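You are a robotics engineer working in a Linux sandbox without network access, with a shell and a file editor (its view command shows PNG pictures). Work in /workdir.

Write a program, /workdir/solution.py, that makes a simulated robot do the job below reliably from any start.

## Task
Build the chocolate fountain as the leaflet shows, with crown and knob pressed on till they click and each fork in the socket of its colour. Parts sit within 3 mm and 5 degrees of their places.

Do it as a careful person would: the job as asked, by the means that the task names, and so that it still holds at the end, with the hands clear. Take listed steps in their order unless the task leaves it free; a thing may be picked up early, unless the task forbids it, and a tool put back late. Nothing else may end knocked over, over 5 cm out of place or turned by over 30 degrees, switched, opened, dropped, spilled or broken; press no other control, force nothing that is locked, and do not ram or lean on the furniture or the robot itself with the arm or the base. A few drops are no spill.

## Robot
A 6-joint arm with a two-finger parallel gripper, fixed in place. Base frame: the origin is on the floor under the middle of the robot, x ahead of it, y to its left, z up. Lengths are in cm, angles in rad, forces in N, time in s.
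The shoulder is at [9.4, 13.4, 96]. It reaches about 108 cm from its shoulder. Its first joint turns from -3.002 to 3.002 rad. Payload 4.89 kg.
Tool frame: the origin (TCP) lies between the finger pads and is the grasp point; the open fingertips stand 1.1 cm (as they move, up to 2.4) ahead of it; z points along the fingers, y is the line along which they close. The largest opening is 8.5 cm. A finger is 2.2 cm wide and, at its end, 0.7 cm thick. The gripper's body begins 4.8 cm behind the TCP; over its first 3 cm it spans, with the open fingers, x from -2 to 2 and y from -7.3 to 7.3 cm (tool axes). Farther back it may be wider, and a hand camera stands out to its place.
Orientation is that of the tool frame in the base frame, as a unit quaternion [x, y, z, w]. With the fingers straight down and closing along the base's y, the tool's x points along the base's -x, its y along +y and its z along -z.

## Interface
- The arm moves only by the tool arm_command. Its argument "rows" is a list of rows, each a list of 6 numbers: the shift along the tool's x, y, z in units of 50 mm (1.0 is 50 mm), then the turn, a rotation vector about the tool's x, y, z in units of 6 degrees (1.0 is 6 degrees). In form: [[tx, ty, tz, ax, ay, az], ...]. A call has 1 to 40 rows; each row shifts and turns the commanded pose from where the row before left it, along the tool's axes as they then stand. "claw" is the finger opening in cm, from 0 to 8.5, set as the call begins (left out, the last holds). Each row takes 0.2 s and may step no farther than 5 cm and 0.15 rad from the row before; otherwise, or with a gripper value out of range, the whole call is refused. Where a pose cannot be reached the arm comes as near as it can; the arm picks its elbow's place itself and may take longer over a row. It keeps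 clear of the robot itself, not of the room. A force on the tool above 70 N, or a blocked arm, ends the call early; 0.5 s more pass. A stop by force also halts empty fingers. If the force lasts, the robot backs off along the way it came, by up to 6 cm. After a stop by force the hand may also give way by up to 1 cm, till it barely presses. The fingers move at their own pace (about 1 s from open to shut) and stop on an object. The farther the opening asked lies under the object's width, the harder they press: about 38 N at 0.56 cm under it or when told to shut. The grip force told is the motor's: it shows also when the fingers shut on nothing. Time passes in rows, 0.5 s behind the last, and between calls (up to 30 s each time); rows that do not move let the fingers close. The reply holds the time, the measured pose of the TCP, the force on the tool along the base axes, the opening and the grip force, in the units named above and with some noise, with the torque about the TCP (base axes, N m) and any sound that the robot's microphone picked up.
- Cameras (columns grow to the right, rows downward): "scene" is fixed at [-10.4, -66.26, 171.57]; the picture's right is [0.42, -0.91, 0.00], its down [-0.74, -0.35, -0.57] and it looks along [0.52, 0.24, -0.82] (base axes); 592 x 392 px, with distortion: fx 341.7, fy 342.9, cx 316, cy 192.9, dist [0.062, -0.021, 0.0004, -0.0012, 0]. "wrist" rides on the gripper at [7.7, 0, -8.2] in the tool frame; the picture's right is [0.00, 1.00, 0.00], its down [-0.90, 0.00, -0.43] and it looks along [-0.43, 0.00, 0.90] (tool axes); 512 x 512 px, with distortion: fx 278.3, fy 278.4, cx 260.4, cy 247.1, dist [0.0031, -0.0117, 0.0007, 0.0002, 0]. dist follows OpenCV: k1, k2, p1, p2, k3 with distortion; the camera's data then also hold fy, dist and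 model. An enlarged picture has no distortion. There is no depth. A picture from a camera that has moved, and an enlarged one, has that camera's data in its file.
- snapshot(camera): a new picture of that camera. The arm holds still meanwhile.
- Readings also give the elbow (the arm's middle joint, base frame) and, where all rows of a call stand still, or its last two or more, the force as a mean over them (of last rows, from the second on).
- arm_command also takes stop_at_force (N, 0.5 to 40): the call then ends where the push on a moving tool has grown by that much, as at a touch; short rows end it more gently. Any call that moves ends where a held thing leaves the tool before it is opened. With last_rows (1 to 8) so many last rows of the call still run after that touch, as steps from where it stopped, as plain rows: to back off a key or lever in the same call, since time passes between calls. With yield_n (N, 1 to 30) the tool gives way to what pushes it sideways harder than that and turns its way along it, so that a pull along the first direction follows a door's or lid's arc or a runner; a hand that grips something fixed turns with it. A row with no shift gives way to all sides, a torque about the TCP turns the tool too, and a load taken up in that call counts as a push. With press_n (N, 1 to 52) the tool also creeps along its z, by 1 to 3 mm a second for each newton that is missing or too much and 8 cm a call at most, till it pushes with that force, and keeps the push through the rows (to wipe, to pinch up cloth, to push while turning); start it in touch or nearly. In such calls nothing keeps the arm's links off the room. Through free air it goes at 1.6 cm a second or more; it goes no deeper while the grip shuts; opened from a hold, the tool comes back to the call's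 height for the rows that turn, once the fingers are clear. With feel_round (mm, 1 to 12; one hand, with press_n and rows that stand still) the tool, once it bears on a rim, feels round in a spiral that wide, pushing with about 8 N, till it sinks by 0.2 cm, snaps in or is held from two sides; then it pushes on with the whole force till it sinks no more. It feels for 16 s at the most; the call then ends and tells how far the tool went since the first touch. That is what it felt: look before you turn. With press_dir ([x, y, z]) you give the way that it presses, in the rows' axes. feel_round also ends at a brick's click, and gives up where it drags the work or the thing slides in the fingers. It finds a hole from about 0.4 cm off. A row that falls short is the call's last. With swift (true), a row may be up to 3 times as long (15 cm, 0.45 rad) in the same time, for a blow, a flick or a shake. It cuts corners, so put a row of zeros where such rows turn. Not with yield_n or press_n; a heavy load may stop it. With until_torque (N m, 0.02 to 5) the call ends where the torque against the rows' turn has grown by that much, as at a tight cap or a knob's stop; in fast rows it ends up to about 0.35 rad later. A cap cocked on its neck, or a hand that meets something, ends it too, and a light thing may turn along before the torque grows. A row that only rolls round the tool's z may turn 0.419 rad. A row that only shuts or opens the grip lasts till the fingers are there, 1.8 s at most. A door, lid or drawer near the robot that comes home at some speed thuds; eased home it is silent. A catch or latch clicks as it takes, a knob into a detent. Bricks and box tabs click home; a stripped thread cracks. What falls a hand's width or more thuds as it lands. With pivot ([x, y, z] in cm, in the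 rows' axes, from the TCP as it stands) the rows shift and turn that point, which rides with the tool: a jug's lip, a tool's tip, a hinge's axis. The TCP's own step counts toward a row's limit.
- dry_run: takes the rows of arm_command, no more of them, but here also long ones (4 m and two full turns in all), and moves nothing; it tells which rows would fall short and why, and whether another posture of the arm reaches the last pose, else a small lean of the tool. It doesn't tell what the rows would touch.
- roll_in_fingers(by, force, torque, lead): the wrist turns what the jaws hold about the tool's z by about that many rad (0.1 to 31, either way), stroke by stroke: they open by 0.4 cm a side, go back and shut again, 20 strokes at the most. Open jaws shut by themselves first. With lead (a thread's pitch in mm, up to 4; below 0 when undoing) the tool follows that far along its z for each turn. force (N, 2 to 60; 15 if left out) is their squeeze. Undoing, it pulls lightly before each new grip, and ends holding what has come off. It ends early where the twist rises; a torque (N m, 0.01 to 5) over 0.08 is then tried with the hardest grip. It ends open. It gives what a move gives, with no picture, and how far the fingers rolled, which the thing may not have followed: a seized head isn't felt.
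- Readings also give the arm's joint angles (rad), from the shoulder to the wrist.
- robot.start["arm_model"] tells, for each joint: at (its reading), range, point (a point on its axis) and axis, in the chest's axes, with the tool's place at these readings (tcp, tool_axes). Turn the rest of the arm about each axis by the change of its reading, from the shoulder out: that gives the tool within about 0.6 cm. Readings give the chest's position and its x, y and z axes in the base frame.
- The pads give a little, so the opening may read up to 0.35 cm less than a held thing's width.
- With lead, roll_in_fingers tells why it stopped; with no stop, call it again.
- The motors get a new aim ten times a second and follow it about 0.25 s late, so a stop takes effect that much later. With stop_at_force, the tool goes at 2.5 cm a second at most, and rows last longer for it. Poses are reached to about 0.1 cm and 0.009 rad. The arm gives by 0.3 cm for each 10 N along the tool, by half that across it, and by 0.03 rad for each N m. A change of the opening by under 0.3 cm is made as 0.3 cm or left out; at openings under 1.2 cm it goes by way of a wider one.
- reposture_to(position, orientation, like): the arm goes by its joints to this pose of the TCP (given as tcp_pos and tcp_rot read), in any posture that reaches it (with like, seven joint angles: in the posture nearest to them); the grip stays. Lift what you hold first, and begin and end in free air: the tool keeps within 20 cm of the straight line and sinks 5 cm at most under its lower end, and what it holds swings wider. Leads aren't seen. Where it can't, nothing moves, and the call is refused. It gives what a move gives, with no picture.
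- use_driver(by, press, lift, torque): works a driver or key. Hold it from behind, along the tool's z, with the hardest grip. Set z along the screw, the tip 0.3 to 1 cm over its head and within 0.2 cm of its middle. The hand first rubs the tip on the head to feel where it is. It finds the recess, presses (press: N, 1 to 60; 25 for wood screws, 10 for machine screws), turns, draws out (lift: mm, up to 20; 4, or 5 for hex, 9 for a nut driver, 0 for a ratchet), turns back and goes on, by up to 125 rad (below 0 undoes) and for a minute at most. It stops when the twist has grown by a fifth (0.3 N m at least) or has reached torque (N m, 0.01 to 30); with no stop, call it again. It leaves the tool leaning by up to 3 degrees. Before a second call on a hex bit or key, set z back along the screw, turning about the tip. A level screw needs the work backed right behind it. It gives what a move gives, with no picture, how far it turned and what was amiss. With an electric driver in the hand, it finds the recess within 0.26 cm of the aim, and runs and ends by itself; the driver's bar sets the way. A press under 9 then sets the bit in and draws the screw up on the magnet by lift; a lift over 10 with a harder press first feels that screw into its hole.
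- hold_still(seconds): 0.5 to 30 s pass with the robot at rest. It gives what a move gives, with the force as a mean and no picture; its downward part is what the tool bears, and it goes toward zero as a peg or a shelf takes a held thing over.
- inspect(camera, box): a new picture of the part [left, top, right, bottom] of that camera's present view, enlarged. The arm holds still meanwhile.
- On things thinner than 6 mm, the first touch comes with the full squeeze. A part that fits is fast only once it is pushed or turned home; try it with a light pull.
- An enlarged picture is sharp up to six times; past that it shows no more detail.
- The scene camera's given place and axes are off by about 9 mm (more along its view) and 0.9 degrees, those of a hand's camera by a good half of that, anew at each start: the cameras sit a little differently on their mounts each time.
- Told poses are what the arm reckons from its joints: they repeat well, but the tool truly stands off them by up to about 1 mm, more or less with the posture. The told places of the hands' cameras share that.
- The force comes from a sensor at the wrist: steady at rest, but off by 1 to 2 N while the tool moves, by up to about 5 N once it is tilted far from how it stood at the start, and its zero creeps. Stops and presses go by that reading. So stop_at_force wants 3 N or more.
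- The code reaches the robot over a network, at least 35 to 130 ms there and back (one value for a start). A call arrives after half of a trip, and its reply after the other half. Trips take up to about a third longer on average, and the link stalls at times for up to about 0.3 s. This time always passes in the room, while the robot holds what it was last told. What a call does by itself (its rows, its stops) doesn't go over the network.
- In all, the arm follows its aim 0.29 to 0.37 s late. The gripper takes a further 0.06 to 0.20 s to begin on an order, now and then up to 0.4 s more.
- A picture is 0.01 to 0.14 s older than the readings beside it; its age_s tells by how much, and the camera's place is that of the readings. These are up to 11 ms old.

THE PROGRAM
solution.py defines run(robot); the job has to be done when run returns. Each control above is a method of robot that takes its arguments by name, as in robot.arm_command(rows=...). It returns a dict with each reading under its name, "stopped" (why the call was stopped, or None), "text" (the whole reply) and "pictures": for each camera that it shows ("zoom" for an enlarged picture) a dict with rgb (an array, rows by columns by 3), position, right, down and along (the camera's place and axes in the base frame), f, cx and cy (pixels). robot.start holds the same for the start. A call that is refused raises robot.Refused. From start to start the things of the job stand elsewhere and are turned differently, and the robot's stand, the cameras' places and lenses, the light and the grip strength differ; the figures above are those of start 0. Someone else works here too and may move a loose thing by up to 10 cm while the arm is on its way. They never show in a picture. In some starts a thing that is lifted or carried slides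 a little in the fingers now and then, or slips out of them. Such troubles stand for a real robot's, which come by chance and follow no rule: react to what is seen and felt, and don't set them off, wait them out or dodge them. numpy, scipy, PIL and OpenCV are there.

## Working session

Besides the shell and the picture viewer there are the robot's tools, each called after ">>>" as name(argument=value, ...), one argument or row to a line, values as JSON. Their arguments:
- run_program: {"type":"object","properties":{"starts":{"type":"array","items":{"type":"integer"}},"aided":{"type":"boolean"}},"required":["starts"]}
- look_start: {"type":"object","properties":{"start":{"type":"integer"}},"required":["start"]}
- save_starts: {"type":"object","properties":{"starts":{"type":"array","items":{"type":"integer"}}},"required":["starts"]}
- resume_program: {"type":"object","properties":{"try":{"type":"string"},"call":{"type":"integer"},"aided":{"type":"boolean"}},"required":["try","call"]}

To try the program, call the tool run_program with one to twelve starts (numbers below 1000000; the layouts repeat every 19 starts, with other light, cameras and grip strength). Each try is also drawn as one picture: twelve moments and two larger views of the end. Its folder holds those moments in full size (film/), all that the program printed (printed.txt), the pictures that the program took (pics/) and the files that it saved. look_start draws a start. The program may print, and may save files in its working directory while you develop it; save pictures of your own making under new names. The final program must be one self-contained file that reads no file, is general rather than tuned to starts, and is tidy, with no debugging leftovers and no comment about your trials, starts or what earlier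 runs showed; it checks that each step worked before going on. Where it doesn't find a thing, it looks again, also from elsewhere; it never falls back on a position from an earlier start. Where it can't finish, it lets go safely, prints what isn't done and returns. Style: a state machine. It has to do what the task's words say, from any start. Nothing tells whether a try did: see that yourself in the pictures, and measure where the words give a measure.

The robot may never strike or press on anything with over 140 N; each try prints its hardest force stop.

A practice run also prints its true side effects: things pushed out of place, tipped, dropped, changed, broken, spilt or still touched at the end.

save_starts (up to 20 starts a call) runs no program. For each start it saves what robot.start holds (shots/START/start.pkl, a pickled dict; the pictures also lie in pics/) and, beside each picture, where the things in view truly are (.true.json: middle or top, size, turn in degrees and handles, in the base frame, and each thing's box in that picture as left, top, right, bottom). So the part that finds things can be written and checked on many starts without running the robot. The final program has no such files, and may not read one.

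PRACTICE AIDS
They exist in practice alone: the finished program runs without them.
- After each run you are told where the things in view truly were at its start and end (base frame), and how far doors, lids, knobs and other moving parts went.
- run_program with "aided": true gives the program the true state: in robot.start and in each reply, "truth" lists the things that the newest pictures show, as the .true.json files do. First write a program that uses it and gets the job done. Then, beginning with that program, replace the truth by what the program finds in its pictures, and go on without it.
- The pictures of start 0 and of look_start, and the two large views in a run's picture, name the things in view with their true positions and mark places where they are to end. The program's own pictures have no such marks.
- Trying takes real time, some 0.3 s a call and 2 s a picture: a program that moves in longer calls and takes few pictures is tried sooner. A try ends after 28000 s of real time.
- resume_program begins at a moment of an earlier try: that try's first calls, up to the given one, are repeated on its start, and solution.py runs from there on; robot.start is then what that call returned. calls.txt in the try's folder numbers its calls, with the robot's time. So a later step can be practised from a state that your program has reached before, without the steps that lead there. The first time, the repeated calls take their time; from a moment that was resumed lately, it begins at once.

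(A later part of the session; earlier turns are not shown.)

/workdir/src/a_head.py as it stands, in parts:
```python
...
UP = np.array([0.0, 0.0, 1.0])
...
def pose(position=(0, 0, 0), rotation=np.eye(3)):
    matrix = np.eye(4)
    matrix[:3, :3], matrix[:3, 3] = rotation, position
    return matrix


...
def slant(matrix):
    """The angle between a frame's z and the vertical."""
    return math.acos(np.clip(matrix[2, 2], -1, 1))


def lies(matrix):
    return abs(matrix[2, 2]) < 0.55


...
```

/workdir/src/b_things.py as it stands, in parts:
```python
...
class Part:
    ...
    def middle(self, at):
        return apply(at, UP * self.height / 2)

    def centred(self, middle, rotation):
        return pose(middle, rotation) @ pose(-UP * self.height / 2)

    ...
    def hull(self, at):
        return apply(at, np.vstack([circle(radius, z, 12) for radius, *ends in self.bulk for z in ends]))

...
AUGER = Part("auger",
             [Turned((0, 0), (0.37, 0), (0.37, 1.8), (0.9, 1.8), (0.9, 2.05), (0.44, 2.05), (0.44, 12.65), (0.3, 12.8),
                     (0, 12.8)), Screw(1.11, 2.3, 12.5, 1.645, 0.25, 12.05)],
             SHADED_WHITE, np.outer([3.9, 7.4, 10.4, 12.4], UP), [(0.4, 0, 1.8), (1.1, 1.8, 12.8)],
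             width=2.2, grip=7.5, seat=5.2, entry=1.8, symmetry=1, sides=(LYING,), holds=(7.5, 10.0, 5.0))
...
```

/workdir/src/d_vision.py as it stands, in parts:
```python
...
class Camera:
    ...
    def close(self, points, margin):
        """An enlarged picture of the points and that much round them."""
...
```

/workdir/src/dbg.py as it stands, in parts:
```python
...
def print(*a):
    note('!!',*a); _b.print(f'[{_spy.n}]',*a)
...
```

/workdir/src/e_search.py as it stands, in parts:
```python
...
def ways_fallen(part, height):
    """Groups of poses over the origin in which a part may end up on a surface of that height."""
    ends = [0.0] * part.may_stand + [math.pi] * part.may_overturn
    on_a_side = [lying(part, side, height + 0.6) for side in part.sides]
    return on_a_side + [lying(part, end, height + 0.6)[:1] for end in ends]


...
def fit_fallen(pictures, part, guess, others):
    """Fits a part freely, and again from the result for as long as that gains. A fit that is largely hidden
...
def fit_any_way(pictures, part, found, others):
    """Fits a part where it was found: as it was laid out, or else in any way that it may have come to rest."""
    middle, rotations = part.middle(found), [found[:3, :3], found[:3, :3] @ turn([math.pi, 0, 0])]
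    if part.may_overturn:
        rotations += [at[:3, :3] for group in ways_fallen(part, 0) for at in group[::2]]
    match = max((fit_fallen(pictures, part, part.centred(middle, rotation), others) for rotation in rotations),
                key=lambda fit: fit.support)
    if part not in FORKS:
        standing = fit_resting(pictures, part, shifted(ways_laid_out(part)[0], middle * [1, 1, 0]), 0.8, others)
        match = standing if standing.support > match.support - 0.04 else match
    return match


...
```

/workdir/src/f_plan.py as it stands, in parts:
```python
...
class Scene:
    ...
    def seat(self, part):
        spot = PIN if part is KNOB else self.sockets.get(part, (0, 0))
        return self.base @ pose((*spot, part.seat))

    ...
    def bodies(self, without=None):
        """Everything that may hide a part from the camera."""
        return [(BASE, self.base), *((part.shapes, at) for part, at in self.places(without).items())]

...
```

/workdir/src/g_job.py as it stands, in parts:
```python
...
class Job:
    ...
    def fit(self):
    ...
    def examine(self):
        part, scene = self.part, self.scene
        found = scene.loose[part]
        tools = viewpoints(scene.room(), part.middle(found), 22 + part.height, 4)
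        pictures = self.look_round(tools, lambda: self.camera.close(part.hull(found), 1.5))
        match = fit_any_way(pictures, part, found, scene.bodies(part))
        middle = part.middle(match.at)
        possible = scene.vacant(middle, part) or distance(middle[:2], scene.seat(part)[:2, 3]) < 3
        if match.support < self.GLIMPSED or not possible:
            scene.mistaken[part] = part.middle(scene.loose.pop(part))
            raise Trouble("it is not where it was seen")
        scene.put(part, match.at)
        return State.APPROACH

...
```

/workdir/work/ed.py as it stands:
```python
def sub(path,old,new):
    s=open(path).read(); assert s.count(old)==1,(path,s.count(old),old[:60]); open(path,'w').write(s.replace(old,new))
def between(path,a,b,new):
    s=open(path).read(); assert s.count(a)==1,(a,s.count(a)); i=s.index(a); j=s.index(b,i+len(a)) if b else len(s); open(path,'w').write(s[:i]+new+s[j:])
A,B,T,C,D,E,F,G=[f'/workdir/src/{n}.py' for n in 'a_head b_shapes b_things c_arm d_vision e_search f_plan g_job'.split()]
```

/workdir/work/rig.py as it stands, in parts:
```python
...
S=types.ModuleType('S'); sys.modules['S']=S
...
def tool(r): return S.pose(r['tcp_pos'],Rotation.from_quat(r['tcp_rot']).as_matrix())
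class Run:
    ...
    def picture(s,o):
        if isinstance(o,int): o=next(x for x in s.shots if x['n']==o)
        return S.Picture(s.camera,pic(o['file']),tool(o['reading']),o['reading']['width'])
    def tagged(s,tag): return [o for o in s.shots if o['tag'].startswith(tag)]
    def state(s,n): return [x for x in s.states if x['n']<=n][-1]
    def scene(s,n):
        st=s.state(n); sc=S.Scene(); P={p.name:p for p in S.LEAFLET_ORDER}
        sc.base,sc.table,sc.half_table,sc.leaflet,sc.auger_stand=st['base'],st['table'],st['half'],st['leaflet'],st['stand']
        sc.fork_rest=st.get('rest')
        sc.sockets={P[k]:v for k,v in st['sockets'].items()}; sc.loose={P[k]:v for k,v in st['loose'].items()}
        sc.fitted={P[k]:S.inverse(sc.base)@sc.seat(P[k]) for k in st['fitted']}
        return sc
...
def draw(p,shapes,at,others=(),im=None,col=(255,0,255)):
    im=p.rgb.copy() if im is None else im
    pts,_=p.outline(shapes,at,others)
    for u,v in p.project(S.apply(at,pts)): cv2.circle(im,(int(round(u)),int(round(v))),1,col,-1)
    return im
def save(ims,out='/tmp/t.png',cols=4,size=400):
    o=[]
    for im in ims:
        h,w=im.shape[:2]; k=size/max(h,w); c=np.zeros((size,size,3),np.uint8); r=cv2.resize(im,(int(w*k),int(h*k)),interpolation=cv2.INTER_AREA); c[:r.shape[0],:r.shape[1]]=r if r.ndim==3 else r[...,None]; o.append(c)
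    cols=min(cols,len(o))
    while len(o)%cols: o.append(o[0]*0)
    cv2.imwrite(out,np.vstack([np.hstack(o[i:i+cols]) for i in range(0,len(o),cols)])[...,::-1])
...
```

>>> run_program(
  starts=[127,135,136,138,139,140,143,144],
)

```text
start 127: the program ran to its end; ended at 1352 s after 551 calls; force stops 0; side effects: none; picture: runs/031_start127/film.png
truly, at the start (base frame, cm): fountain base middle [35.8, -52.5, 77.5], turned 53.0 degrees; fountain basin middle [62.0, -44.8, 75.7], turned -54.0 degrees; auger middle [16.6, -58.3, 81.0], turned -113.0 degrees; fountain column middle [20.7, -74.1, 81.1], turned 85.0 degrees; large tier middle [40.0, -80.7, 75.2], turned -40.0 degrees; medium tier middle [83.1, -31.1, 75.2], turned -19.0 degrees; small tier middle [90.5, -18.4, 75.2], turned -27.0 degrees; green dipping fork middle [60.0, -21.8, 76.0], turned -162.0 degrees; red dipping fork middle [56.2, -23.0, 76.0], turned -162.0 degrees; blue dipping fork middle [52.4, -24.2, 76.0], turned -162.0 degrees; yellow dipping fork middle [48.5, -25.5, 76.0], turned -162.0 degrees; fountain crown middle [75.3, -11.5, 75.1], turned -143.0 degrees; speed knob middle [72.2, -17.3, 74.9], turned 55.0 degrees; fork rest middle [54.3, -23.8, 74.9], turned -162.0 degrees
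truly, at the end (base frame, cm): fountain base middle [35.8, -52.5, 77.5], turned 53.0 degrees; fountain basin middle [33.7, -50.8, 80.2], turned -61.0 degrees; auger middle [14.7, -64.0, 76.6], turned 116.0 degrees; fountain column middle [20.7, -74.1, 81.1], turned 85.0 degrees; large tier middle [40.0, -80.7, 75.2], turned -40.0 degrees; medium tier middle [83.1, -31.1, 75.2], turned -19.0 degrees; small tier middle [90.5, -18.4, 75.2], turned -27.0 degrees; green dipping fork middle [60.0, -21.8, 76.0], turned -162.0 degrees; red dipping fork middle [56.2, -23.0, 76.0], turned -162.0 degrees; blue dipping fork middle [52.4, -24.2, 76.0], turned -162.0 degrees; yellow dipping fork middle [48.5, -25.5, 76.0], turned -162.0 degrees; fountain crown middle [75.3, -11.5, 75.1], turned -143.0 degrees; speed knob middle [42.0, -57.2, 76.9], turned -83.0 degrees; fork rest middle [54.3, -23.8, 74.9], turned -162.0 degrees
[112] auger, carry: TEST DROP
[156] auger, examine: it is not where it was seen
[208] auger, examine: it is not where it was seen
[241] auger, examine: it is not where it was seen
[274] auger, examine: it is not where it was seen
[308] auger, examine: it is not where it was seen
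[341] auger, examine: it is not where it was seen
[374] auger, examine: it is not where it was seen
[407] auger, examine: it is not where it was seen
[460] auger, examine: it is not where it was seen
[493] auger, examine: it is not where it was seen
[546] auger, examine: it is not where it was seen
[551] Not done: auger, column, large tier, medium tier, small tier, crown, blue fork, green fork, yellow fork, red fork.

start 135: the program ran to its end; ended at 756 s after 435 calls; force stops 0; side effects: none; picture: runs/031_start135/film.png
truly, at the start (base frame, cm): fountain base middle [54.2, -41.9, 77.5], turned -30.0 degrees; fountain basin middle [72.3, -28.2, 75.7], turned -133.0 degrees; auger middle [32.7, -46.2, 81.0], turned -114.0 degrees; fountain column middle [24.5, -57.3, 81.1], turned 165.0 degrees; large tier middle [43.1, -62.3, 75.2], turned -139.0 degrees; medium tier middle [88.0, -20.3, 75.2], turned -155.0 degrees; small tier middle [96.8, -3.2, 75.2], turned 112.0 degrees; green dipping fork middle [68.9, -9.7, 76.0], turned -133.0 degrees; red dipping fork middle [66.2, -12.6, 76.0], turned -133.0 degrees; blue dipping fork middle [63.5, -15.5, 76.0], turned -133.0 degrees; yellow dipping fork middle [60.6, -18.6, 76.0], turned -133.0 degrees; fountain crown middle [93.4, 8.4, 75.1], turned 50.0 degrees; speed knob middle [45.7, -21.6, 74.9], turned 70.0 degrees; fork rest middle [64.9, -14.3, 74.9], turned -133.0 degrees; auger stand middle [32.7, -46.2, 75.2], turned -114.0 degrees
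truly, at the end (base frame, cm): fountain base middle [54.2, -41.9, 77.5], turned -30.0 degrees; fountain basin middle [55.5, -39.5, 80.2], turned -143.0 degrees; auger middle [55.5, -39.6, 87.3], turned -94.0 degrees; fountain column middle [55.5, -39.6, 85.9], turned -149.0 degrees; large tier middle [55.4, -39.7, 83.8], turned -121.0 degrees; medium tier middle [55.5, -39.6, 87.0], turned 176.0 degrees; small tier middle [55.5, -39.6, 90.0], turned 72.0 degrees; green dipping fork middle [55.1, -50.9, 81.7], turned 167.0 degrees; red dipping fork middle [44.7, -40.9, 81.7], turned 98.0 degrees; blue dipping fork middle [60.1, -49.5, 81.7], turned 166.0 degrees; yellow dipping fork middle [46.1, -45.7, 81.7], turned 145.0 degrees; fountain crown middle [55.5, -39.6, 93.3], turned -1.0 degrees; speed knob middle [50.3, -48.7, 76.9], turned 51.0 degrees; auger stand middle [32.7, -46.2, 75.2], turned -114.0 degrees
[112] auger, carry: TEST DROP
[179] column, carry: TEST DROP
[435] The fountain is built.

start 136: the program ran to its end; ended at 1425 s after 633 calls; force stops 0; side effects: fountain column on the floor; picture: runs/031_start136/film.png
truly, at the start (base frame, cm): fountain base middle [41.3, -55.8, 77.5], turned -135.0 degrees; fountain basin middle [69.1, -46.5, 75.7], turned -113.0 degrees; auger middle [27.8, -66.3, 81.0], turned -99.0 degrees; fountain column middle [23.1, -76.0, 81.1], turned -39.0 degrees; large tier middle [50.0, -84.5, 75.2], turned 167.0 degrees; medium tier middle [83.0, -33.5, 75.2], turned -90.0 degrees; small tier middle [97.9, -24.2, 75.2], turned 2.0 degrees; green dipping fork middle [58.3, -26.5, 76.0], turned -156.0 degrees; red dipping fork middle [54.6, -28.1, 76.0], turned -156.0 degrees;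 blue dipping fork middle [51.0, -29.8, 76.0], turned -156.0 degrees; yellow dipping fork middle [47.2, -31.5, 76.0], turned -156.0 degrees; fountain crown middle [67.9, -10.5, 75.1], turned 4.0 degrees; speed knob middle [80.4, -7.8, 74.9], turned 146.0 degrees; auger stand middle [27.8, -66.3, 75.2], turned -99.0 degrees; fork rest middle [52.8, -29.2, 74.9], turned -156.0 degrees
truly, at the end (base frame, cm): fountain base middle [41.3, -55.8, 77.5], turned -135.0 degrees; fountain basin middle [43.3, -57.7, 80.2], turned -140.0 degrees; auger middle [43.3, -57.7, 87.3], turned 131.0 degrees; fountain column middle [-3.6, -28.1, 2.1], turned -127.0 degrees; large tier middle [50.0, -84.5, 75.2], turned 167.0 degrees; medium tier middle [83.0, -33.5, 75.2], turned -90.0 degrees; small tier middle [97.9, -24.2, 75.2], turned 2.0 degrees; green dipping fork middle [58.3, -26.5, 76.0], turned -156.0 degrees; red dipping fork middle [54.6, -28.1, 76.0], turned -156.0 degrees; blue dipping fork middle [51.0, -29.8, 76.0], turned -156.0 degrees; yellow dipping fork middle [47.2, -31.5, 76.0], turned -156.0 degrees; fountain crown middle [67.9, -10.5, 75.1], turned 4.0 degrees; speed knob middle [35.8, -50.3, 76.9], turned 71.0 degrees; fork rest middle [52.8, -29.2, 74.9], turned -156.0 degrees
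[77] basin, carry: it slipped out of the fingers
[147] auger, carry: TEST DROP
[216] column, carry: TEST DROP
[241] column, examine: it is not where it was seen
[274] column, examine: it is not where it was seen
[307] column, examine: it is not where it was seen
[359] column, examine: it is not where it was seen
[411] column, examine: it is not where it was seen
[444] column, examine: it is not where it was seen
[477] column, examine: it is not where it was seen
[510] column, examine: it is not where it was seen
[543] column, examine: it is not where it was seen
[576] column, examine: it is not where it was seen
[628] column, examine: it is not where it was seen
[633] Not done: column, large tier, medium tier, small tier, crown, blue fork, green fork, yellow fork, red fork.

start 138: the program ran to its end; ended at 939 s after 368 calls; force stops 0; side effects: none; picture: runs/031_start138/film.png
truly, at the start (base frame, cm): fountain base middle [47.4, -39.4, 77.5], turned 122.0 degrees; fountain basin middle [70.8, -30.3, 75.7], turned 42.0 degrees; auger middle [28.8, -54.5, 81.0], turned -154.0 degrees; fountain column middle [18.7, -45.1, 81.1], turned 77.0 degrees; large tier middle [36.8, -66.7, 75.2], turned 5.0 degrees; medium tier middle [93.3, -19.0, 75.2], turned -35.0 degrees; small tier middle [68.3, -0.3, 75.2], turned -38.0 degrees; green dipping fork middle [63.1, -10.5, 76.0], turned -135.0 degrees; red dipping fork middle [60.2, -13.3, 76.0], turned -135.0 degrees; blue dipping fork middle [57.3, -16.1, 76.0], turned -135.0 degrees; yellow dipping fork middle [54.4, -19.0, 76.0], turned -135.0 degrees; fountain crown middle [79.5, -6.9, 75.1], turned -180.0 degrees; speed knob middle [102.0, -11.8, 74.9], turned -155.0 degrees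; fork rest middle [58.9, -14.9, 74.9], turned -135.0 degrees
truly, at the end (base frame, cm): fountain base middle [47.4, -39.4, 77.5], turned 122.0 degrees; fountain basin middle [45.2, -40.9, 80.2], turned 14.0 degrees; auger middle [33.3, -60.3, 75.1], turned 98.0 degrees; fountain column middle [18.7, -45.1, 81.1], turned 77.0 degrees; large tier middle [36.8, -66.7, 75.2], turned 5.0 degrees; medium tier middle [93.3, -19.0, 75.2], turned -35.0 degrees; small tier middle [68.3, -0.3, 75.2], turned -38.0 degrees; green dipping fork middle [63.1, -10.5, 76.0], turned -135.0 degrees; red dipping fork middle [60.2, -13.3, 76.0], turned -135.0 degrees; blue dipping fork middle [57.3, -16.1, 76.0], turned -135.0 degrees; yellow dipping fork middle [54.4, -19.0, 76.0], turned -135.0 degrees; fountain crown middle [79.5, -6.9, 75.1], turned -180.0 degrees; speed knob middle [54.0, -35.3, 76.9], turned -163.0 degrees
[108] auger, carry: TEST DROP
[133] auger, approach: there is no way to take it
[156] auger, approach: there is no way to take it
[179] auger, approach: there is no way to take it
[202] auger, approach: there is no way to take it
[225] auger, approach: there is no way to take it
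[248] auger, approach: there is no way to take it
[271] auger, approach: there is no way to take it
[294] auger, approach: there is no way to take it
[317] auger, approach: there is no way to take it
[340] auger, approach: there is no way to take it
[363] auger, approach: there is no way to take it
[368] Not done: auger, column, large tier, medium tier, small tier, crown, blue fork, green fork, yellow fork, red fork.

start 139: the program ran to its end; ended at 826 s after 440 calls; force stops 0; side effects: none; picture: runs/031_start139/film.png
truly, at the start (base frame, cm): fountain base middle [28.6, -53.4, 77.5], turned -48.0 degrees; fountain basin middle [58.2, -43.1, 75.7], turned -132.0 degrees; auger middle [12.7, -63.0, 81.0], turned -151.0 degrees; fountain column middle [44.9, -63.4, 81.1], turned 140.0 degrees; large tier middle [36.5, -78.9, 75.2], turned -29.0 degrees; medium tier middle [64.3, -15.0, 75.2], turned 57.0 degrees; small tier middle [79.6, -5.9, 75.2], turned 9.0 degrees; green dipping fork middle [49.0, -28.5, 76.0], turned -135.0 degrees; red dipping fork middle [46.2, -31.3, 76.0], turned -135.0 degrees; blue dipping fork middle [43.4, -34.2, 76.0], turned -135.0 degrees; yellow dipping fork middle [40.5, -37.1, 76.0], turned -135.0 degrees; fountain crown middle [66.1, -27.5, 75.1], turned 54.0 degrees; speed knob middle [51.4, -18.2, 74.9], turned 71.0 degrees; fork rest middle [44.9, -32.9, 74.9], turned -135.0 degrees
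truly, at the end (base frame, cm): fountain base middle [28.6, -53.4, 77.5], turned -48.0 degrees; fountain basin middle [30.7, -51.6, 80.2], turned -159.0 degrees; auger middle [30.7, -51.5, 85.6], turned -45.0 degrees; fountain column middle [30.7, -51.6, 85.9], turned 75.0 degrees; large tier middle [30.7, -51.6, 83.8], turned -24.0 degrees; medium tier middle [30.6, -51.6, 87.0], turned 11.0 degrees; small tier middle [30.7, -51.7, 90.0], turned -49.0 degrees; green dipping fork middle [26.6, -62.2, 81.7], turned 159.0 degrees; red dipping fork middle [20.0, -49.2, 81.7], turned -11.0 degrees; blue dipping fork middle [31.8, -62.4, 81.7], turned 160.0 degrees; yellow dipping fork middle [19.7, -54.3, 81.7], turned 168.0 degrees; fountain crown middle [30.7, -51.6, 93.3], turned 16.0 degrees; speed knob middle [22.8, -58.6, 76.9], turned 22.0 degrees; fork rest middle [45.0, -32.9, 74.9], turned -135.0 degrees
[108] auger, carry: TEST DROP
[175] column, carry: TEST DROP
[440] The fountain is built.

start 140: the program ran to its end; ended at 1205 s after 537 calls; force stops 0; side effects: fountain column on the floor; picture: runs/031_start140/film.png
truly, at the start (base frame, cm): fountain base middle [38.7, -40.1, 77.5], turned -164.0 degrees; fountain basin middle [73.5, -24.1, 75.7], turned 138.0 degrees; auger middle [17.4, -58.1, 81.0], turned -138.0 degrees; fountain column middle [10.6, -67.6, 81.1], turned 24.0 degrees; large tier middle [28.8, -68.2, 75.2], turned 115.0 degrees; medium tier middle [90.2, -15.0, 75.2], turned 159.0 degrees; small tier middle [62.2, 1.2, 75.2], turned 44.0 degrees; green dipping fork middle [60.8, -14.5, 76.0], turned -140.0 degrees; red dipping fork middle [57.8, -17.1, 76.0], turned -140.0 degrees; blue dipping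 fork middle [54.8, -19.7, 76.0], turned -140.0 degrees; yellow dipping fork middle [51.6, -22.4, 76.0], turned -140.0 degrees; fountain crown middle [75.6, 4.7, 75.1], turned -35.0 degrees; speed knob middle [93.5, -2.9, 74.9], turned -173.0 degrees; auger stand middle [17.4, -58.1, 75.2], turned -138.0 degrees; leaflet middle [60.5, -55.9, 87.3], turned -137.0 degrees
truly, at the end (base frame, cm): fountain base middle [38.7, -40.1, 77.5], turned -164.0 degrees; fountain basin middle [39.5, -42.7, 80.2], turned 94.0 degrees; auger middle [39.4, -42.8, 85.6], turned 175.0 degrees; large tier middle [28.8, -68.2, 75.2], turned 115.0 degrees; medium tier middle [90.2, -15.0, 75.2], turned 159.0 degrees; small tier middle [62.2, 1.2, 75.2], turned 44.0 degrees; green dipping fork middle [60.8, -14.5, 76.0], turned -140.0 degrees; red dipping fork middle [57.8, -17.1, 76.0], turned -140.0 degrees; blue dipping fork middle [54.8, -19.7, 76.0], turned -140.0 degrees; yellow dipping fork middle [51.6, -22.4, 76.0], turned -140.0 degrees; fountain crown middle [75.6, 4.7, 75.1], turned -35.0 degrees; speed knob middle [36.6, -32.6, 76.9], turned 173.0 degrees; leaflet middle [60.5, -55.9, 87.3], turned -137.0 degrees
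[110] auger, carry: TEST DROP
[177] column, carry: TEST DROP
[202] column, examine: it is not where it was seen
[235] column, examine: it is not where it was seen
[268] column, examine: it is not where it was seen
[301] column, examine: it is not where it was seen
[334] column, examine: it is not where it was seen
[367] column, examine: it is not where it was seen
[400] column, examine: it is not where it was seen
[433] column, examine: it is not where it was seen
[466] column, examine: it is not where it was seen
[499] column, examine: it is not where it was seen
[532] column, examine: it is not where it was seen
[537] Not done: column, large tier, medium tier, small tier, crown, blue fork, green fork, yellow fork, red fork.

start 143: the program ran to its end; ended at 877 s after 512 calls; force stops 0; side effects: none; picture: runs/031_start143/film.png
truly, at the start (base frame, cm): fountain base middle [56.4, -48.2, 77.5], turned -129.0 degrees; fountain basin middle [79.5, -35.2, 75.7], turned -137.0 degrees; auger middle [30.1, -47.8, 81.0], turned -138.0 degrees; fountain column middle [44.7, -30.7, 81.1], turned 13.0 degrees; large tier middle [45.5, -68.6, 75.2], turned 145.0 degrees; medium tier middle [91.3, -20.5, 75.2], turned -59.0 degrees; small tier middle [107.7, -15.8, 75.2], turned 64.0 degrees; green dipping fork middle [69.9, -19.6, 76.0], turned -165.0 degrees; red dipping fork middle [66.0, -20.7, 76.0], turned -165.0 degrees; blue dipping fork middle [62.2, -21.7, 76.0], turned -165.0 degrees; yellow dipping fork middle [58.2, -22.7, 76.0], turned -165.0 degrees; fountain crown middle [86.2, 1.0, 75.1], turned -118.0 degrees; speed knob middle [79.8, -13.5, 74.9], turned 40.0 degrees; fork rest middle [64.1, -21.4, 74.9], turned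 -165.0 degrees
truly, at the end (base frame, cm): fountain base middle [56.4, -48.2, 77.5], turned -129.0 degrees; fountain basin middle [58.5, -49.9, 80.2], turned -157.0 degrees; auger middle [58.5, -49.9, 87.3], turned -170.0 degrees; fountain column middle [58.5, -49.9, 85.9], turned -4.0 degrees; large tier middle [58.4, -49.9, 83.8], turned 159.0 degrees; medium tier middle [58.5, -50.0, 87.0], turned -79.0 degrees; small tier middle [58.5, -50.0, 90.0], turned 24.0 degrees; green dipping fork middle [47.4, -47.6, 81.7], turned 45.0 degrees; red dipping fork middle [59.1, -39.0, 81.7], turned -22.0 degrees; blue dipping fork middle [47.8, -52.8, 81.7], turned 136.0 degrees; yellow dipping fork middle [54.0, -39.5, 81.7], turned 46.0 degrees; fountain crown middle [58.5, -49.9, 93.3], turned -158.0 degrees; speed knob middle [50.3, -43.2, 76.9], turned -30.0 degrees; auger stand middle [30.1, -47.7, 75.2], turned -138.0 degrees
[111] auger, carry: TEST DROP
[179] column, carry: TEST DROP
[242] large tier, carry: it slipped out of the fingers
[303] medium tier, carry: it slipped out of the fingers
[512] The fountain is built.

start 144: the program ran to its end; ended at 1521 s after 663 calls; force stops 0; side effects: fountain column on the floor; picture: runs/031_start144/film.png
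truly, at the start (base frame, cm): fountain base middle [46.9, -65.1, 77.5], turned -23.0 degrees; fountain basin middle [66.1, -49.4, 75.7], turned -131.0 degrees; auger middle [21.5, -59.2, 81.0], turned -121.0 degrees; fountain column middle [30.7, -53.1, 81.1], turned -144.0 degrees; large tier middle [33.7, -86.0, 75.2], turned 135.0 degrees; medium tier middle [79.6, -40.8, 75.2], turned -131.0 degrees; small tier middle [94.5, -38.6, 75.2], turned -64.0 degrees; green dipping fork middle [48.3, -31.7, 76.0], turned -133.0 degrees; red dipping fork middle [45.6, -34.6, 76.0], turned -133.0 degrees; blue dipping fork middle [42.9, -37.6, 76.0], turned -133.0 degrees; yellow dipping fork middle [40.0, -40.6, 76.0], turned -133.0 degrees; fountain crown middle [87.0, -25.6, 75.1], turned 143.0 degrees; speed knob middle [73.4, -16.9, 74.9], turned 103.0 degrees; fork rest middle [44.3, -36.3, 74.9], turned -133.0 degrees
truly, at the end (base frame, cm): fountain base middle [46.9, -65.1, 77.5], turned -23.0 degrees; fountain basin middle [48.0, -62.6, 80.2], turned -153.0 degrees; auger middle [48.0, -62.6, 85.6], turned -14.0 degrees; fountain column middle [-48.8, -47.8, 2.2], turned 116.0 degrees; large tier middle [33.7, -86.0, 75.2], turned 135.0 degrees; medium tier middle [79.6, -40.8, 75.2], turned -131.0 degrees; small tier middle [94.5, -38.6, 75.2], turned -64.0 degrees; green dipping fork middle [48.3, -31.7, 76.0], turned -133.0 degrees; red dipping fork middle [45.6, -34.6, 76.0], turned -133.0 degrees; blue dipping fork middle [42.9, -37.6, 76.0], turned -133.0 degrees; yellow dipping fork middle [40.0, -40.6, 76.0], turned -133.0 degrees; fountain crown middle [87.0, -25.6, 75.1], turned 143.0 degrees; speed knob middle [43.8, -72.3, 76.9], turned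 69.0 degrees; fork rest middle [44.3, -36.3, 74.9], turned -133.0 degrees
[71] basin, grasp: it is not where it was seen
[141] auger, carry: TEST DROP
[208] column, carry: TEST DROP
[252] column, examine: it is not where it was seen
[323] column, examine: it is not where it was seen
[356] column, examine: it is not where it was seen
[408] column, examine: it is not where it was seen
[441] column, examine: it is not where it was seen
[474] column, examine: it is not where it was seen
[507] column, examine: it is not where it was seen
[540] column, examine: it is not where it was seen
[573] column, examine: it is not where it was seen
[606] column, examine: it is not where it was seen
[658] column, examine: it is not where it was seen
[663] Not done: column, large tier, medium tier, small tier, crown, blue fork, green fork, yellow fork, red fork.
```

```bash
cd /workdir; cat runs/0{1[5-9],2,30}*/printed.txt 2>/dev/null | grep -i "slipped\|lost it" | sed 's/\[[0-9]*\] //; s/:.*//' | sort | uniq -c | sort -rn; ls -d runs/0{1[5-9],2,30}* | wc -l; for s in 135 136 143; do awk '/TEST DROP/{f=1} /APPROACH COLUMN/{f=0} f' runs/031_start$s/log.txt | grep -v "fallen.* 0.0 0" | cut -c1-150 | grep -i "examined\|look\|held\|lowered\|seated\|off\|stop" | head -12; echo; done
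```

```text
     12 crown, carry
     10 basin, carry
      8 medium tier, carry
      5 small tier, carry
      5 large tier, carry
      4 column, carry
      3 large tier, set_down
      2 yellow fork, carry
      1 knob, set_down
      1 knob, press
      1 knob, carry
      1 green fork, carry
      1 blue fork, carry
112
[137 243s]    examined auger 0.6 1457 [31.48, -52.71, 76.29] 72.4 
[141 260s]    look auger 0.7 277 [31.4, -52.63, 76.31] 72.4 
[145 265s]    look auger 0.75 207 [31.41, -52.55, 76.31] 72.4 
[152 278s]    held auger 0.71 92 [55.57, -39.65, 90.24] 0.2 
[156 285s]    lowered True [0.09, -0.06, -0.12] 2.2
[160 290s]    seated auger 0.9 90 [55.56, -39.65, 85.5] 0.3 
[160 290s]      off [0.07, -0.06, -0.1]
[204 372s]    examined column 0.73 1420 [23.63, -54.84, 81.1] 0.0 

[172 323s]    examined auger 0.51 1397 [28.35, -73.84, 76.11] 75.0 
[176 343s]    look auger 0.71 278 [28.35, -73.75, 76.11] 75.0 
[180 349s]    look auger 0.75 221 [28.33, -73.72, 76.11] 75.0 
[187 365s]    held auger 0.73 168 [43.26, -57.6, 90.16] 0.3 
[191 372s]     stop stopped in row 12: the force on the tool changed by as much  [43.96, -58.92, 88.02] [-3.7, 0.3, 2.2] 2.21 
[191 372s]    lowered True [-0.03, 0.0, -0.1] 2.21
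[195 377s]    seated auger 0.86 175 [43.28, -57.68, 85.51] 0.1 
[195 377s]      off [0.01, -0.0, -0.09]
[241 478s]    examined column 0.15 1168 [45.26, -52.05, 79.06] 90.4 
[274 556s]    examined column 0.11 1433 [71.36, 5.89, 75.35] 104.0 
[307 632s]    examined column 0.15 1439 [66.13, 2.01, 74.87] 77.8 
[359 763s]    examined column 0.14 1391 [38.18, -46.73, 81.1] 0.0 

[136 248s]    examined auger 0.54 1530 [33.45, -53.74, 76.25] 73.0 
[140 266s]    look auger 0.7 263 [33.42, -53.69, 76.25] 73.0 
[144 271s]    look auger 0.64 197 [33.38, -53.55, 76.25] 73.0 
[151 283s]    held auger 0.73 131 [58.34, -50.06, 90.55] 1.0 
[156 290s]     stop stopped in row 12: the force on the tool changed by as much  [58.95, -51.13, 88.08] [0.5, 1.3, -1.0] 2.21 
[156 290s]    lowered True [-0.07, 0.01, 0.09] 2.21
[160 295s]    seated auger 0.7 111 [58.48, -49.86, 85.56] 0.2 
[160 295s]      off [0.01, 0.14, -0.04]
[204 384s]    examined column 0.73 1421 [43.03, -28.76, 81.1] 0.0 
```

```bash
cd /workdir && cat src/b_shapes.py && cat > /tmp/a.py <<'E'
import sys; sys.path.insert(0,'work')
from rig import *
ims=[]
for s in (135,143,139):
    R=Run(f'031_start{s}')
    sh=R.tagged('examine auger')
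    at=R.state(sh[-1]['n']+1)['loose']['auger']
    for o in sh[:2]:
        p=R.picture(o); ims.append(draw(p,S.AUGER.shapes,at))
    o=R.tagged('align auger')[-1]; p=R.picture(o); ims.append(draw(p,S.AUGER.shapes,p.tool@R.state(o['n']+4)['held']))
    o=R.tagged('verify auger')[-1]; p=R.picture(o); ims.append(draw(p,S.AUGER.shapes,R.scene(o['n']).seat(S.AUGER)))
save(ims,cols=4,size=400)
E
python /tmp/a.py
```

```text
# ---------------------------------------------------------------- shapes

class Turned:
    """A turned body. Its section lists (radius, height), outwards along the foot and back over the top."""

    CELL = 0.04

    def __init__(self, *section, spot=(0.0, 0.0), rings=True):
        self.section, self.spot, self.rings = np.array(section, float), np.array([*spot, 0.0]), rings
        self.normals = unit((np.roll(self.section, -1, 0) - self.section)[:, ::-1] * [1, -1])
        self.radius, self.height = self.section.max(0)
        self.middle, self.size = self.spot + UP * self.height / 2, math.hypot(self.radius, self.height / 2)
        self.solid = np.zeros((int(self.height / self.CELL) + 4, int(self.radius / self.CELL) + 4), np.uint8)
        cv2.fillPoly(self.solid, [np.round(self.section / self.CELL).astype(np.int32) + [0, 1]], 1)
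        self.solid = cv2.erode(self.solid, np.ones((5, 5)))

    def contains(self, points):
        points = points - self.spot
        row = np.clip(points[..., 2] / self.CELL + 1.5, 0, self.solid.shape[0] - 1)
        column = np.minimum(np.hypot(points[..., 0], points[..., 1]) / self.CELL + 0.5, self.solid.shape[1] - 1)
        return self.solid[row.astype(int), column.astype(int)] > 0

    def edges(self, eye):
        """Points and directions of its creases and of its contour as seen from the eye."""
        eye, pieces = eye - self.spot, []
        for k, (radius, z) in enumerate(self.section):
            if radius == 0:
                continue
            out = circle(1, 0, int(min(72, 20 + 12 * radius)))
            ring = out * radius + UP * z
            normals = self.normals[[k - 1, k]]
            before, after = (((out * n[0] + UP * n[1]) * (eye - ring)).sum(1) > 0 for n in normals)
            shown = (before | after) if normals[0] @ normals[1] < 0.75 else (before != after)
            pieces.append((ring[shown & self.rings], np.cross(UP, out)[shown & self.rings]))
            next_radius, next_z = self.section[(k + 1) % len(self.section)]
            across, upward = normals[1]
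            if across > 0 and next_z - z > 0.3:
                cosine = (radius - upward * (eye[2] - z) / across) / max(math.hypot(eye[0], eye[1]), 1e-6)
                for sign in (-1, 1) if abs(cosine) < 1 else ():
                    side = level(bearing(eye) + sign * math.acos(cosine))
                    pieces.append(line(side * radius + UP * z, side * next_radius + UP * next_z))
        points, directions = map(np.vstack, zip(*pieces))
        return points + self.spot, directions


class Screw:
    """A screw's flight round the z axis. Its upper face crosses the x axis at the height phase."""

    def __init__(self, radius, bottom, top, pitch, thickness, phase):
        self.radius, self.bottom, self.top = radius, bottom, top
        self.pitch, self.thickness, self.phase = pitch, thickness, phase
        self.middle, self.size = UP * top / 2, math.hypot(radius, top / 2)

    def contains(self, points):
        x, y, z = np.moveaxis(points, -1, 0)
        depth = (self.phase + np.arctan2(y, x) / math.tau * self.pitch - z) % self.pitch
        return (np.hypot(x, y) < self.radius - 0.04) & (depth < self.thickness) & (z > self.bottom) & (z < self.top)

    def edges(self, eye):
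        z = np.arange(self.top, self.bottom, -self.pitch / 24)
        angles = (z - self.phase) / self.pitch * math.tau
        rim = np.stack([self.radius * np.cos(angles), self.radius * np.sin(angles), z], 1)
        return np.vstack([rim, rim - UP * self.thickness]), np.tile(unit(np.gradient(rim, axis=0)), (2, 1))


class Block:
    """A convex body with these corners."""

    def __init__(self, corners):
        self.corners, self.faces = corners, ConvexHull(corners).equations
        self.middle = corners.mean(0)
        self.size = np.linalg.norm(corners - self.middle, axis=1).max()

    def contains(self, points):
        return (points @ self.faces[:, :3].T + self.faces[:, 3] < 0).all(-1)


def circle(radius, z, count):
    angles = np.linspace(0, math.tau, count, endpoint=False)
    return np.stack([radius * np.cos(angles), radius * np.sin(angles), np.full(count, float(z))], 1)


def line(start, end, spacing=0.2):
    count = math.ceil(np.linalg.norm(end - start) / spacing)
    return start + np.outer((np.arange(count) + 0.5) / count, end - start), np.tile(unit(end - start), (count, 1))


def hidden(points, eye, bodies):
    """Which of the points lie behind one of the bodies, given as (shapes, pose)."""
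    result = np.zeros(len(points), bool)
    for shapes, at in bodies:
        starts = apply(inverse(at), points)
        ways = unit(eye - points) @ at[:3, :3]
        for shape in shapes:
            size, offset = shape.size, shape.middle - starts
            nearest = (offset * ways).sum(1)
            rays = np.flatnonzero(~result & ((offset ** 2).sum(1) - nearest ** 2 < size ** 2) & (nearest > -size))
            lengths = np.maximum(nearest[rays, None] + np.arange(-size, size, 0.12), 0)
            result[rays] = shape.contains(starts[rays, None] + lengths[..., None] * ways[rays, None]).any(1)
    return result


def outline(shapes, at, eye, others=()):
    """Points and directions of the edges that an eye sees on the shapes, in their own frame."""
    points, directions = map(np.vstack, zip(*(shape.edges(apply(inverse(at), eye)) for shape in shapes)))
    seen = ~hidden(apply(at, points), eye, [(shapes, at), *others])
    return points[seen], directions[seen]
```

View /tmp/t.png

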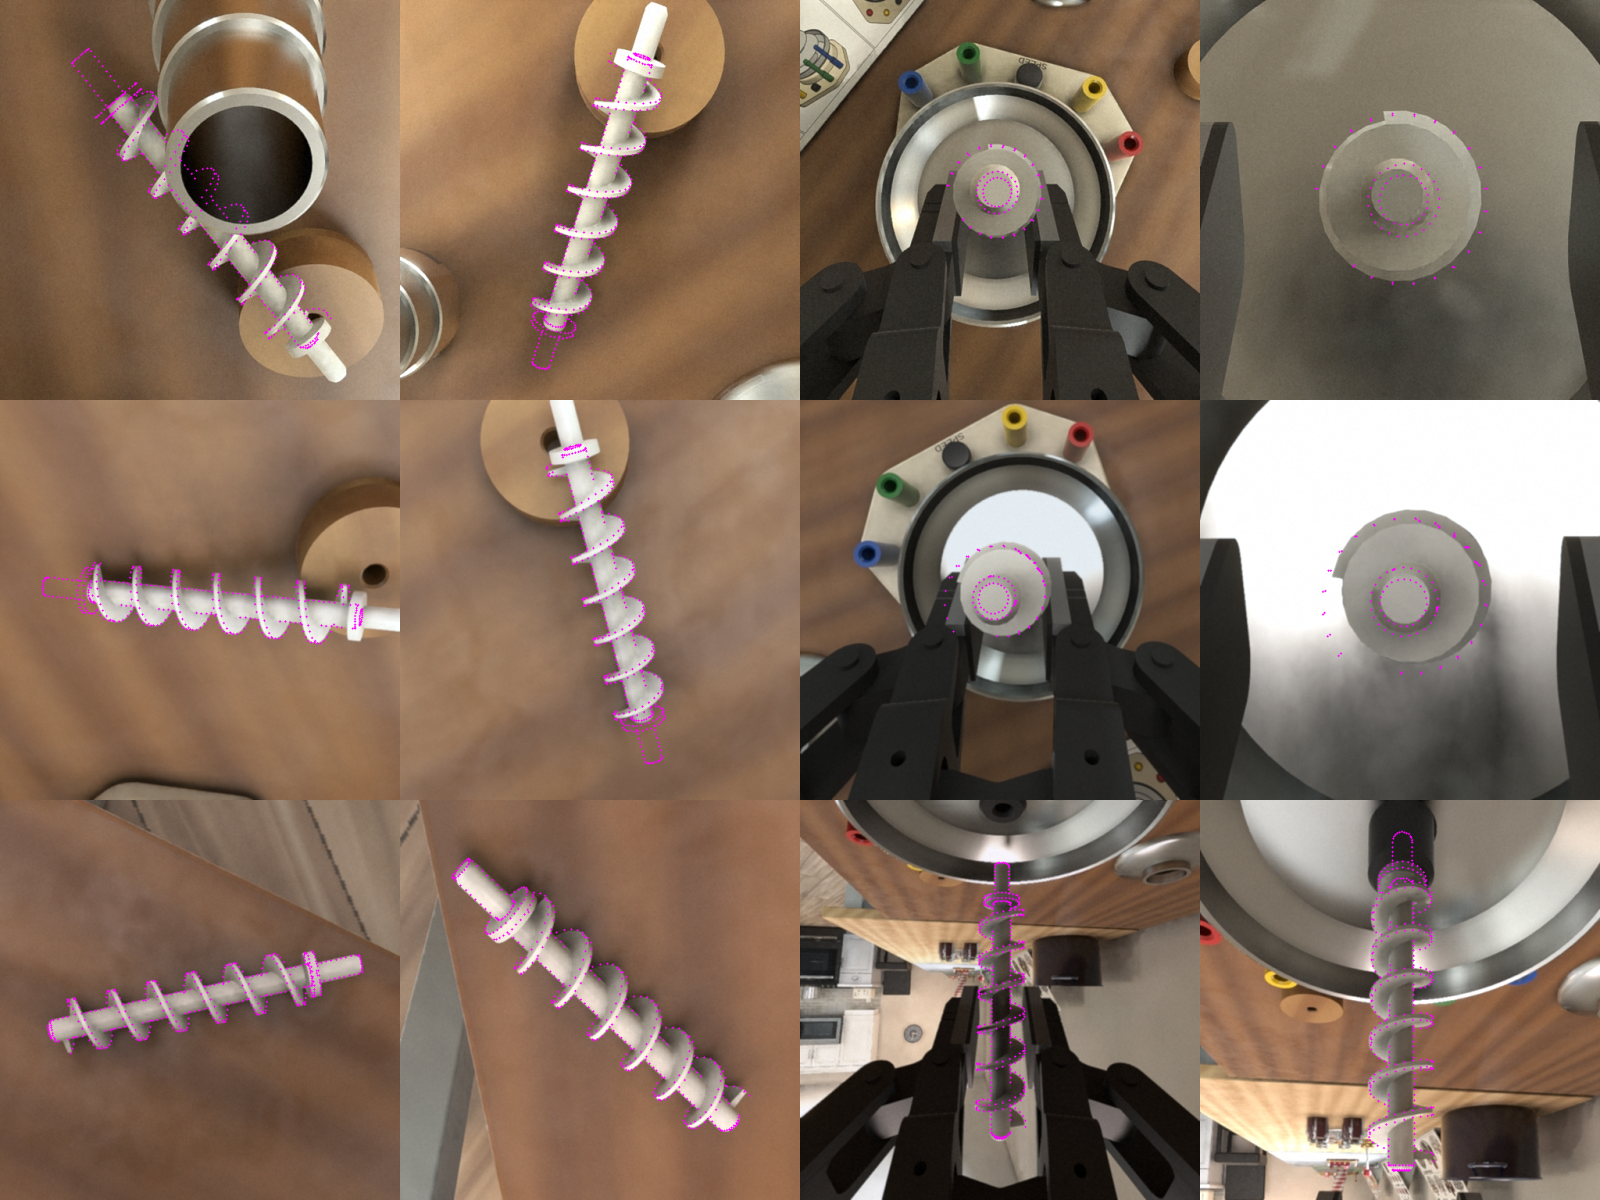

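```bash
cd /workdir && awk '/TEST DROP/{f=1} f' runs/031_start127/log.txt | grep -v "fallen.* 0.0 0" | grep -i "auger" | cut -c1-150 | head -24; cat > /tmp/e.py <<'E'
import sys; sys.path.insert(0,'work')
from ed import *
sub(E,'''    if part.may_overturn:
        rotations += [at[:3, :3] for group in ways_fallen(part, 0) for at in group[::2]]
    match = max((fit_fallen(pictures, part, part.centred(middle, rotation), others) for rotation in rotations),
                key=lambda fit: fit.support)
''','''    guesses = [part.centred(middle, rotation) for rotation in rotations]
    if part.may_overturn:
        guesses += [part.centred(middle, at[:3, :3]) for group in ways_fallen(part, 0) for at in group[::2]]
    elif lies(found):
        guesses += [guess @ pose(UP * along) for guess in guesses for along in (-1.8, 1.8)]
    match = max((fit_fallen(pictures, part, guess, others) for guess in guesses), key=lambda fit: fit.support)
''')
sub(G,'''self.camera.close(part.hull(found), 1.5))''','''self.camera.close(part.hull(found), 1.5 + 0.1 * part.height))''')
E
python /tmp/e.py; cat > /tmp/a.py <<'E'
import sys,time; sys.path.insert(0,'work')
from rig import *
np.set_printoptions(precision=2,suppress=True,linewidth=200)
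ims=[]
for s in (135,136,143,127,138,140):
    R=Run(f'031_start{s}')
    sh=R.tagged('examine auger')[:4]
    sc=R.scene(sh[0]['n']); found=sc.loose[S.AUGER]; ps=[R.picture(o) for o in sh]
    t=time.time(); m=S.fit_any_way(ps,S.AUGER,found,sc.bodies(S.AUGER))
    print(s,round(m.support,2),m.points,S.AUGER.middle(m.at),round(math.degrees(S.slant(m.at))),'found',S.AUGER.middle(found),round(time.time()-t,1))
    ims.append(draw(ps[1],S.AUGER.shapes,m.at))
R=Run('031_start127'); sh=R.tagged('search auger')
ims+= [R.picture(o).rgb for o in sh[:2]]
save(ims,cols=4,size=400)
E
python /tmp/a.py
```

```text
[112 190s] !! auger, carry: TEST DROP
[112 190s] RECOVER AUGER cpu 33
[115 195s] SEARCH AUGER cpu 33
[125 206s]    search auger 0.27 734 [15.98, -58.37, 81.0] 0.0 
[125 206s]    search fallen auger 0.39 1216 [-6.24, -60.04, 74.91] 97.4 
[125 206s]    search fallen auger 0.22 567 [34.46, -59.76, 76.76] 99.2 
[125 206s]    search fallen auger 0.24 535 [39.43, -53.41, 79.85] 112.9 
[125 206s] SURVEY AUGER cpu 80
[144 261s] MAP AUGER cpu 80
[144 261s]    search auger 0.33 293 [-1.5, -59.16, 81.0] 0.0 
[144 261s]    search fallen auger 0.45 411 [-8.84, -62.95, 75.96] 111.2 
[144 261s]    search fallen auger 0.31 677 [43.22, -48.15, 76.33] 68.1 
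[144 261s]    search fallen auger 0.26 695 [36.98, -54.11, 80.52] 77.5 
[144 261s] CHOOSE AUGER cpu 141
[144 261s] EXAMINE AUGER cpu 141
[156 310s]    examined auger 0.11 1586 [-8.57, -63.16, 76.92] 83.0 
[156 310s] !! auger, examine: it is not where it was seen
[156 310s] RECOVER AUGER cpu 151
[158 323s] SURVEY AUGER cpu 151
[177 349s] MAP AUGER cpu 151
[177 349s]    search auger 0.34 293 [-1.9, -59.33, 81.0] 0.0 
[177 349s]    search fallen auger 0.39 415 [-6.38, -60.36, 73.83] 86.1 
[177 349s]    search fallen auger 0.24 709 [43.32, -50.68, 77.91] 86.7 
[177 349s]    search fallen auger 0.29 690 [34.72, -53.66, 80.51] 73.7 
135 0.64 1452 [ 31.67 -51.43  76.7 ] 108 found [ 31.46 -52.63  76.22] 29.6
136 0.56 1333 [ 28.12 -72.26  76.54] 75 found [ 28.33 -73.85  76.08] 33.0
143 0.54 1530 [ 33.45 -53.74  76.25] 73 found [ 33.44 -53.9   76.11] 27.8
127 0.15 1482 [ -9.43 -60.65  74.91] 102 found [ -8.84 -62.95  75.96] 33.1
138 0.64 1545 [ 33.35 -60.33  75.15] 90 found [ 33.4  -60.28  75.23] 25.7
140 0.62 1559 [ 23.29 -58.03  75.17] 90 found [ 23.23 -58.09  75.18] 23.6
```

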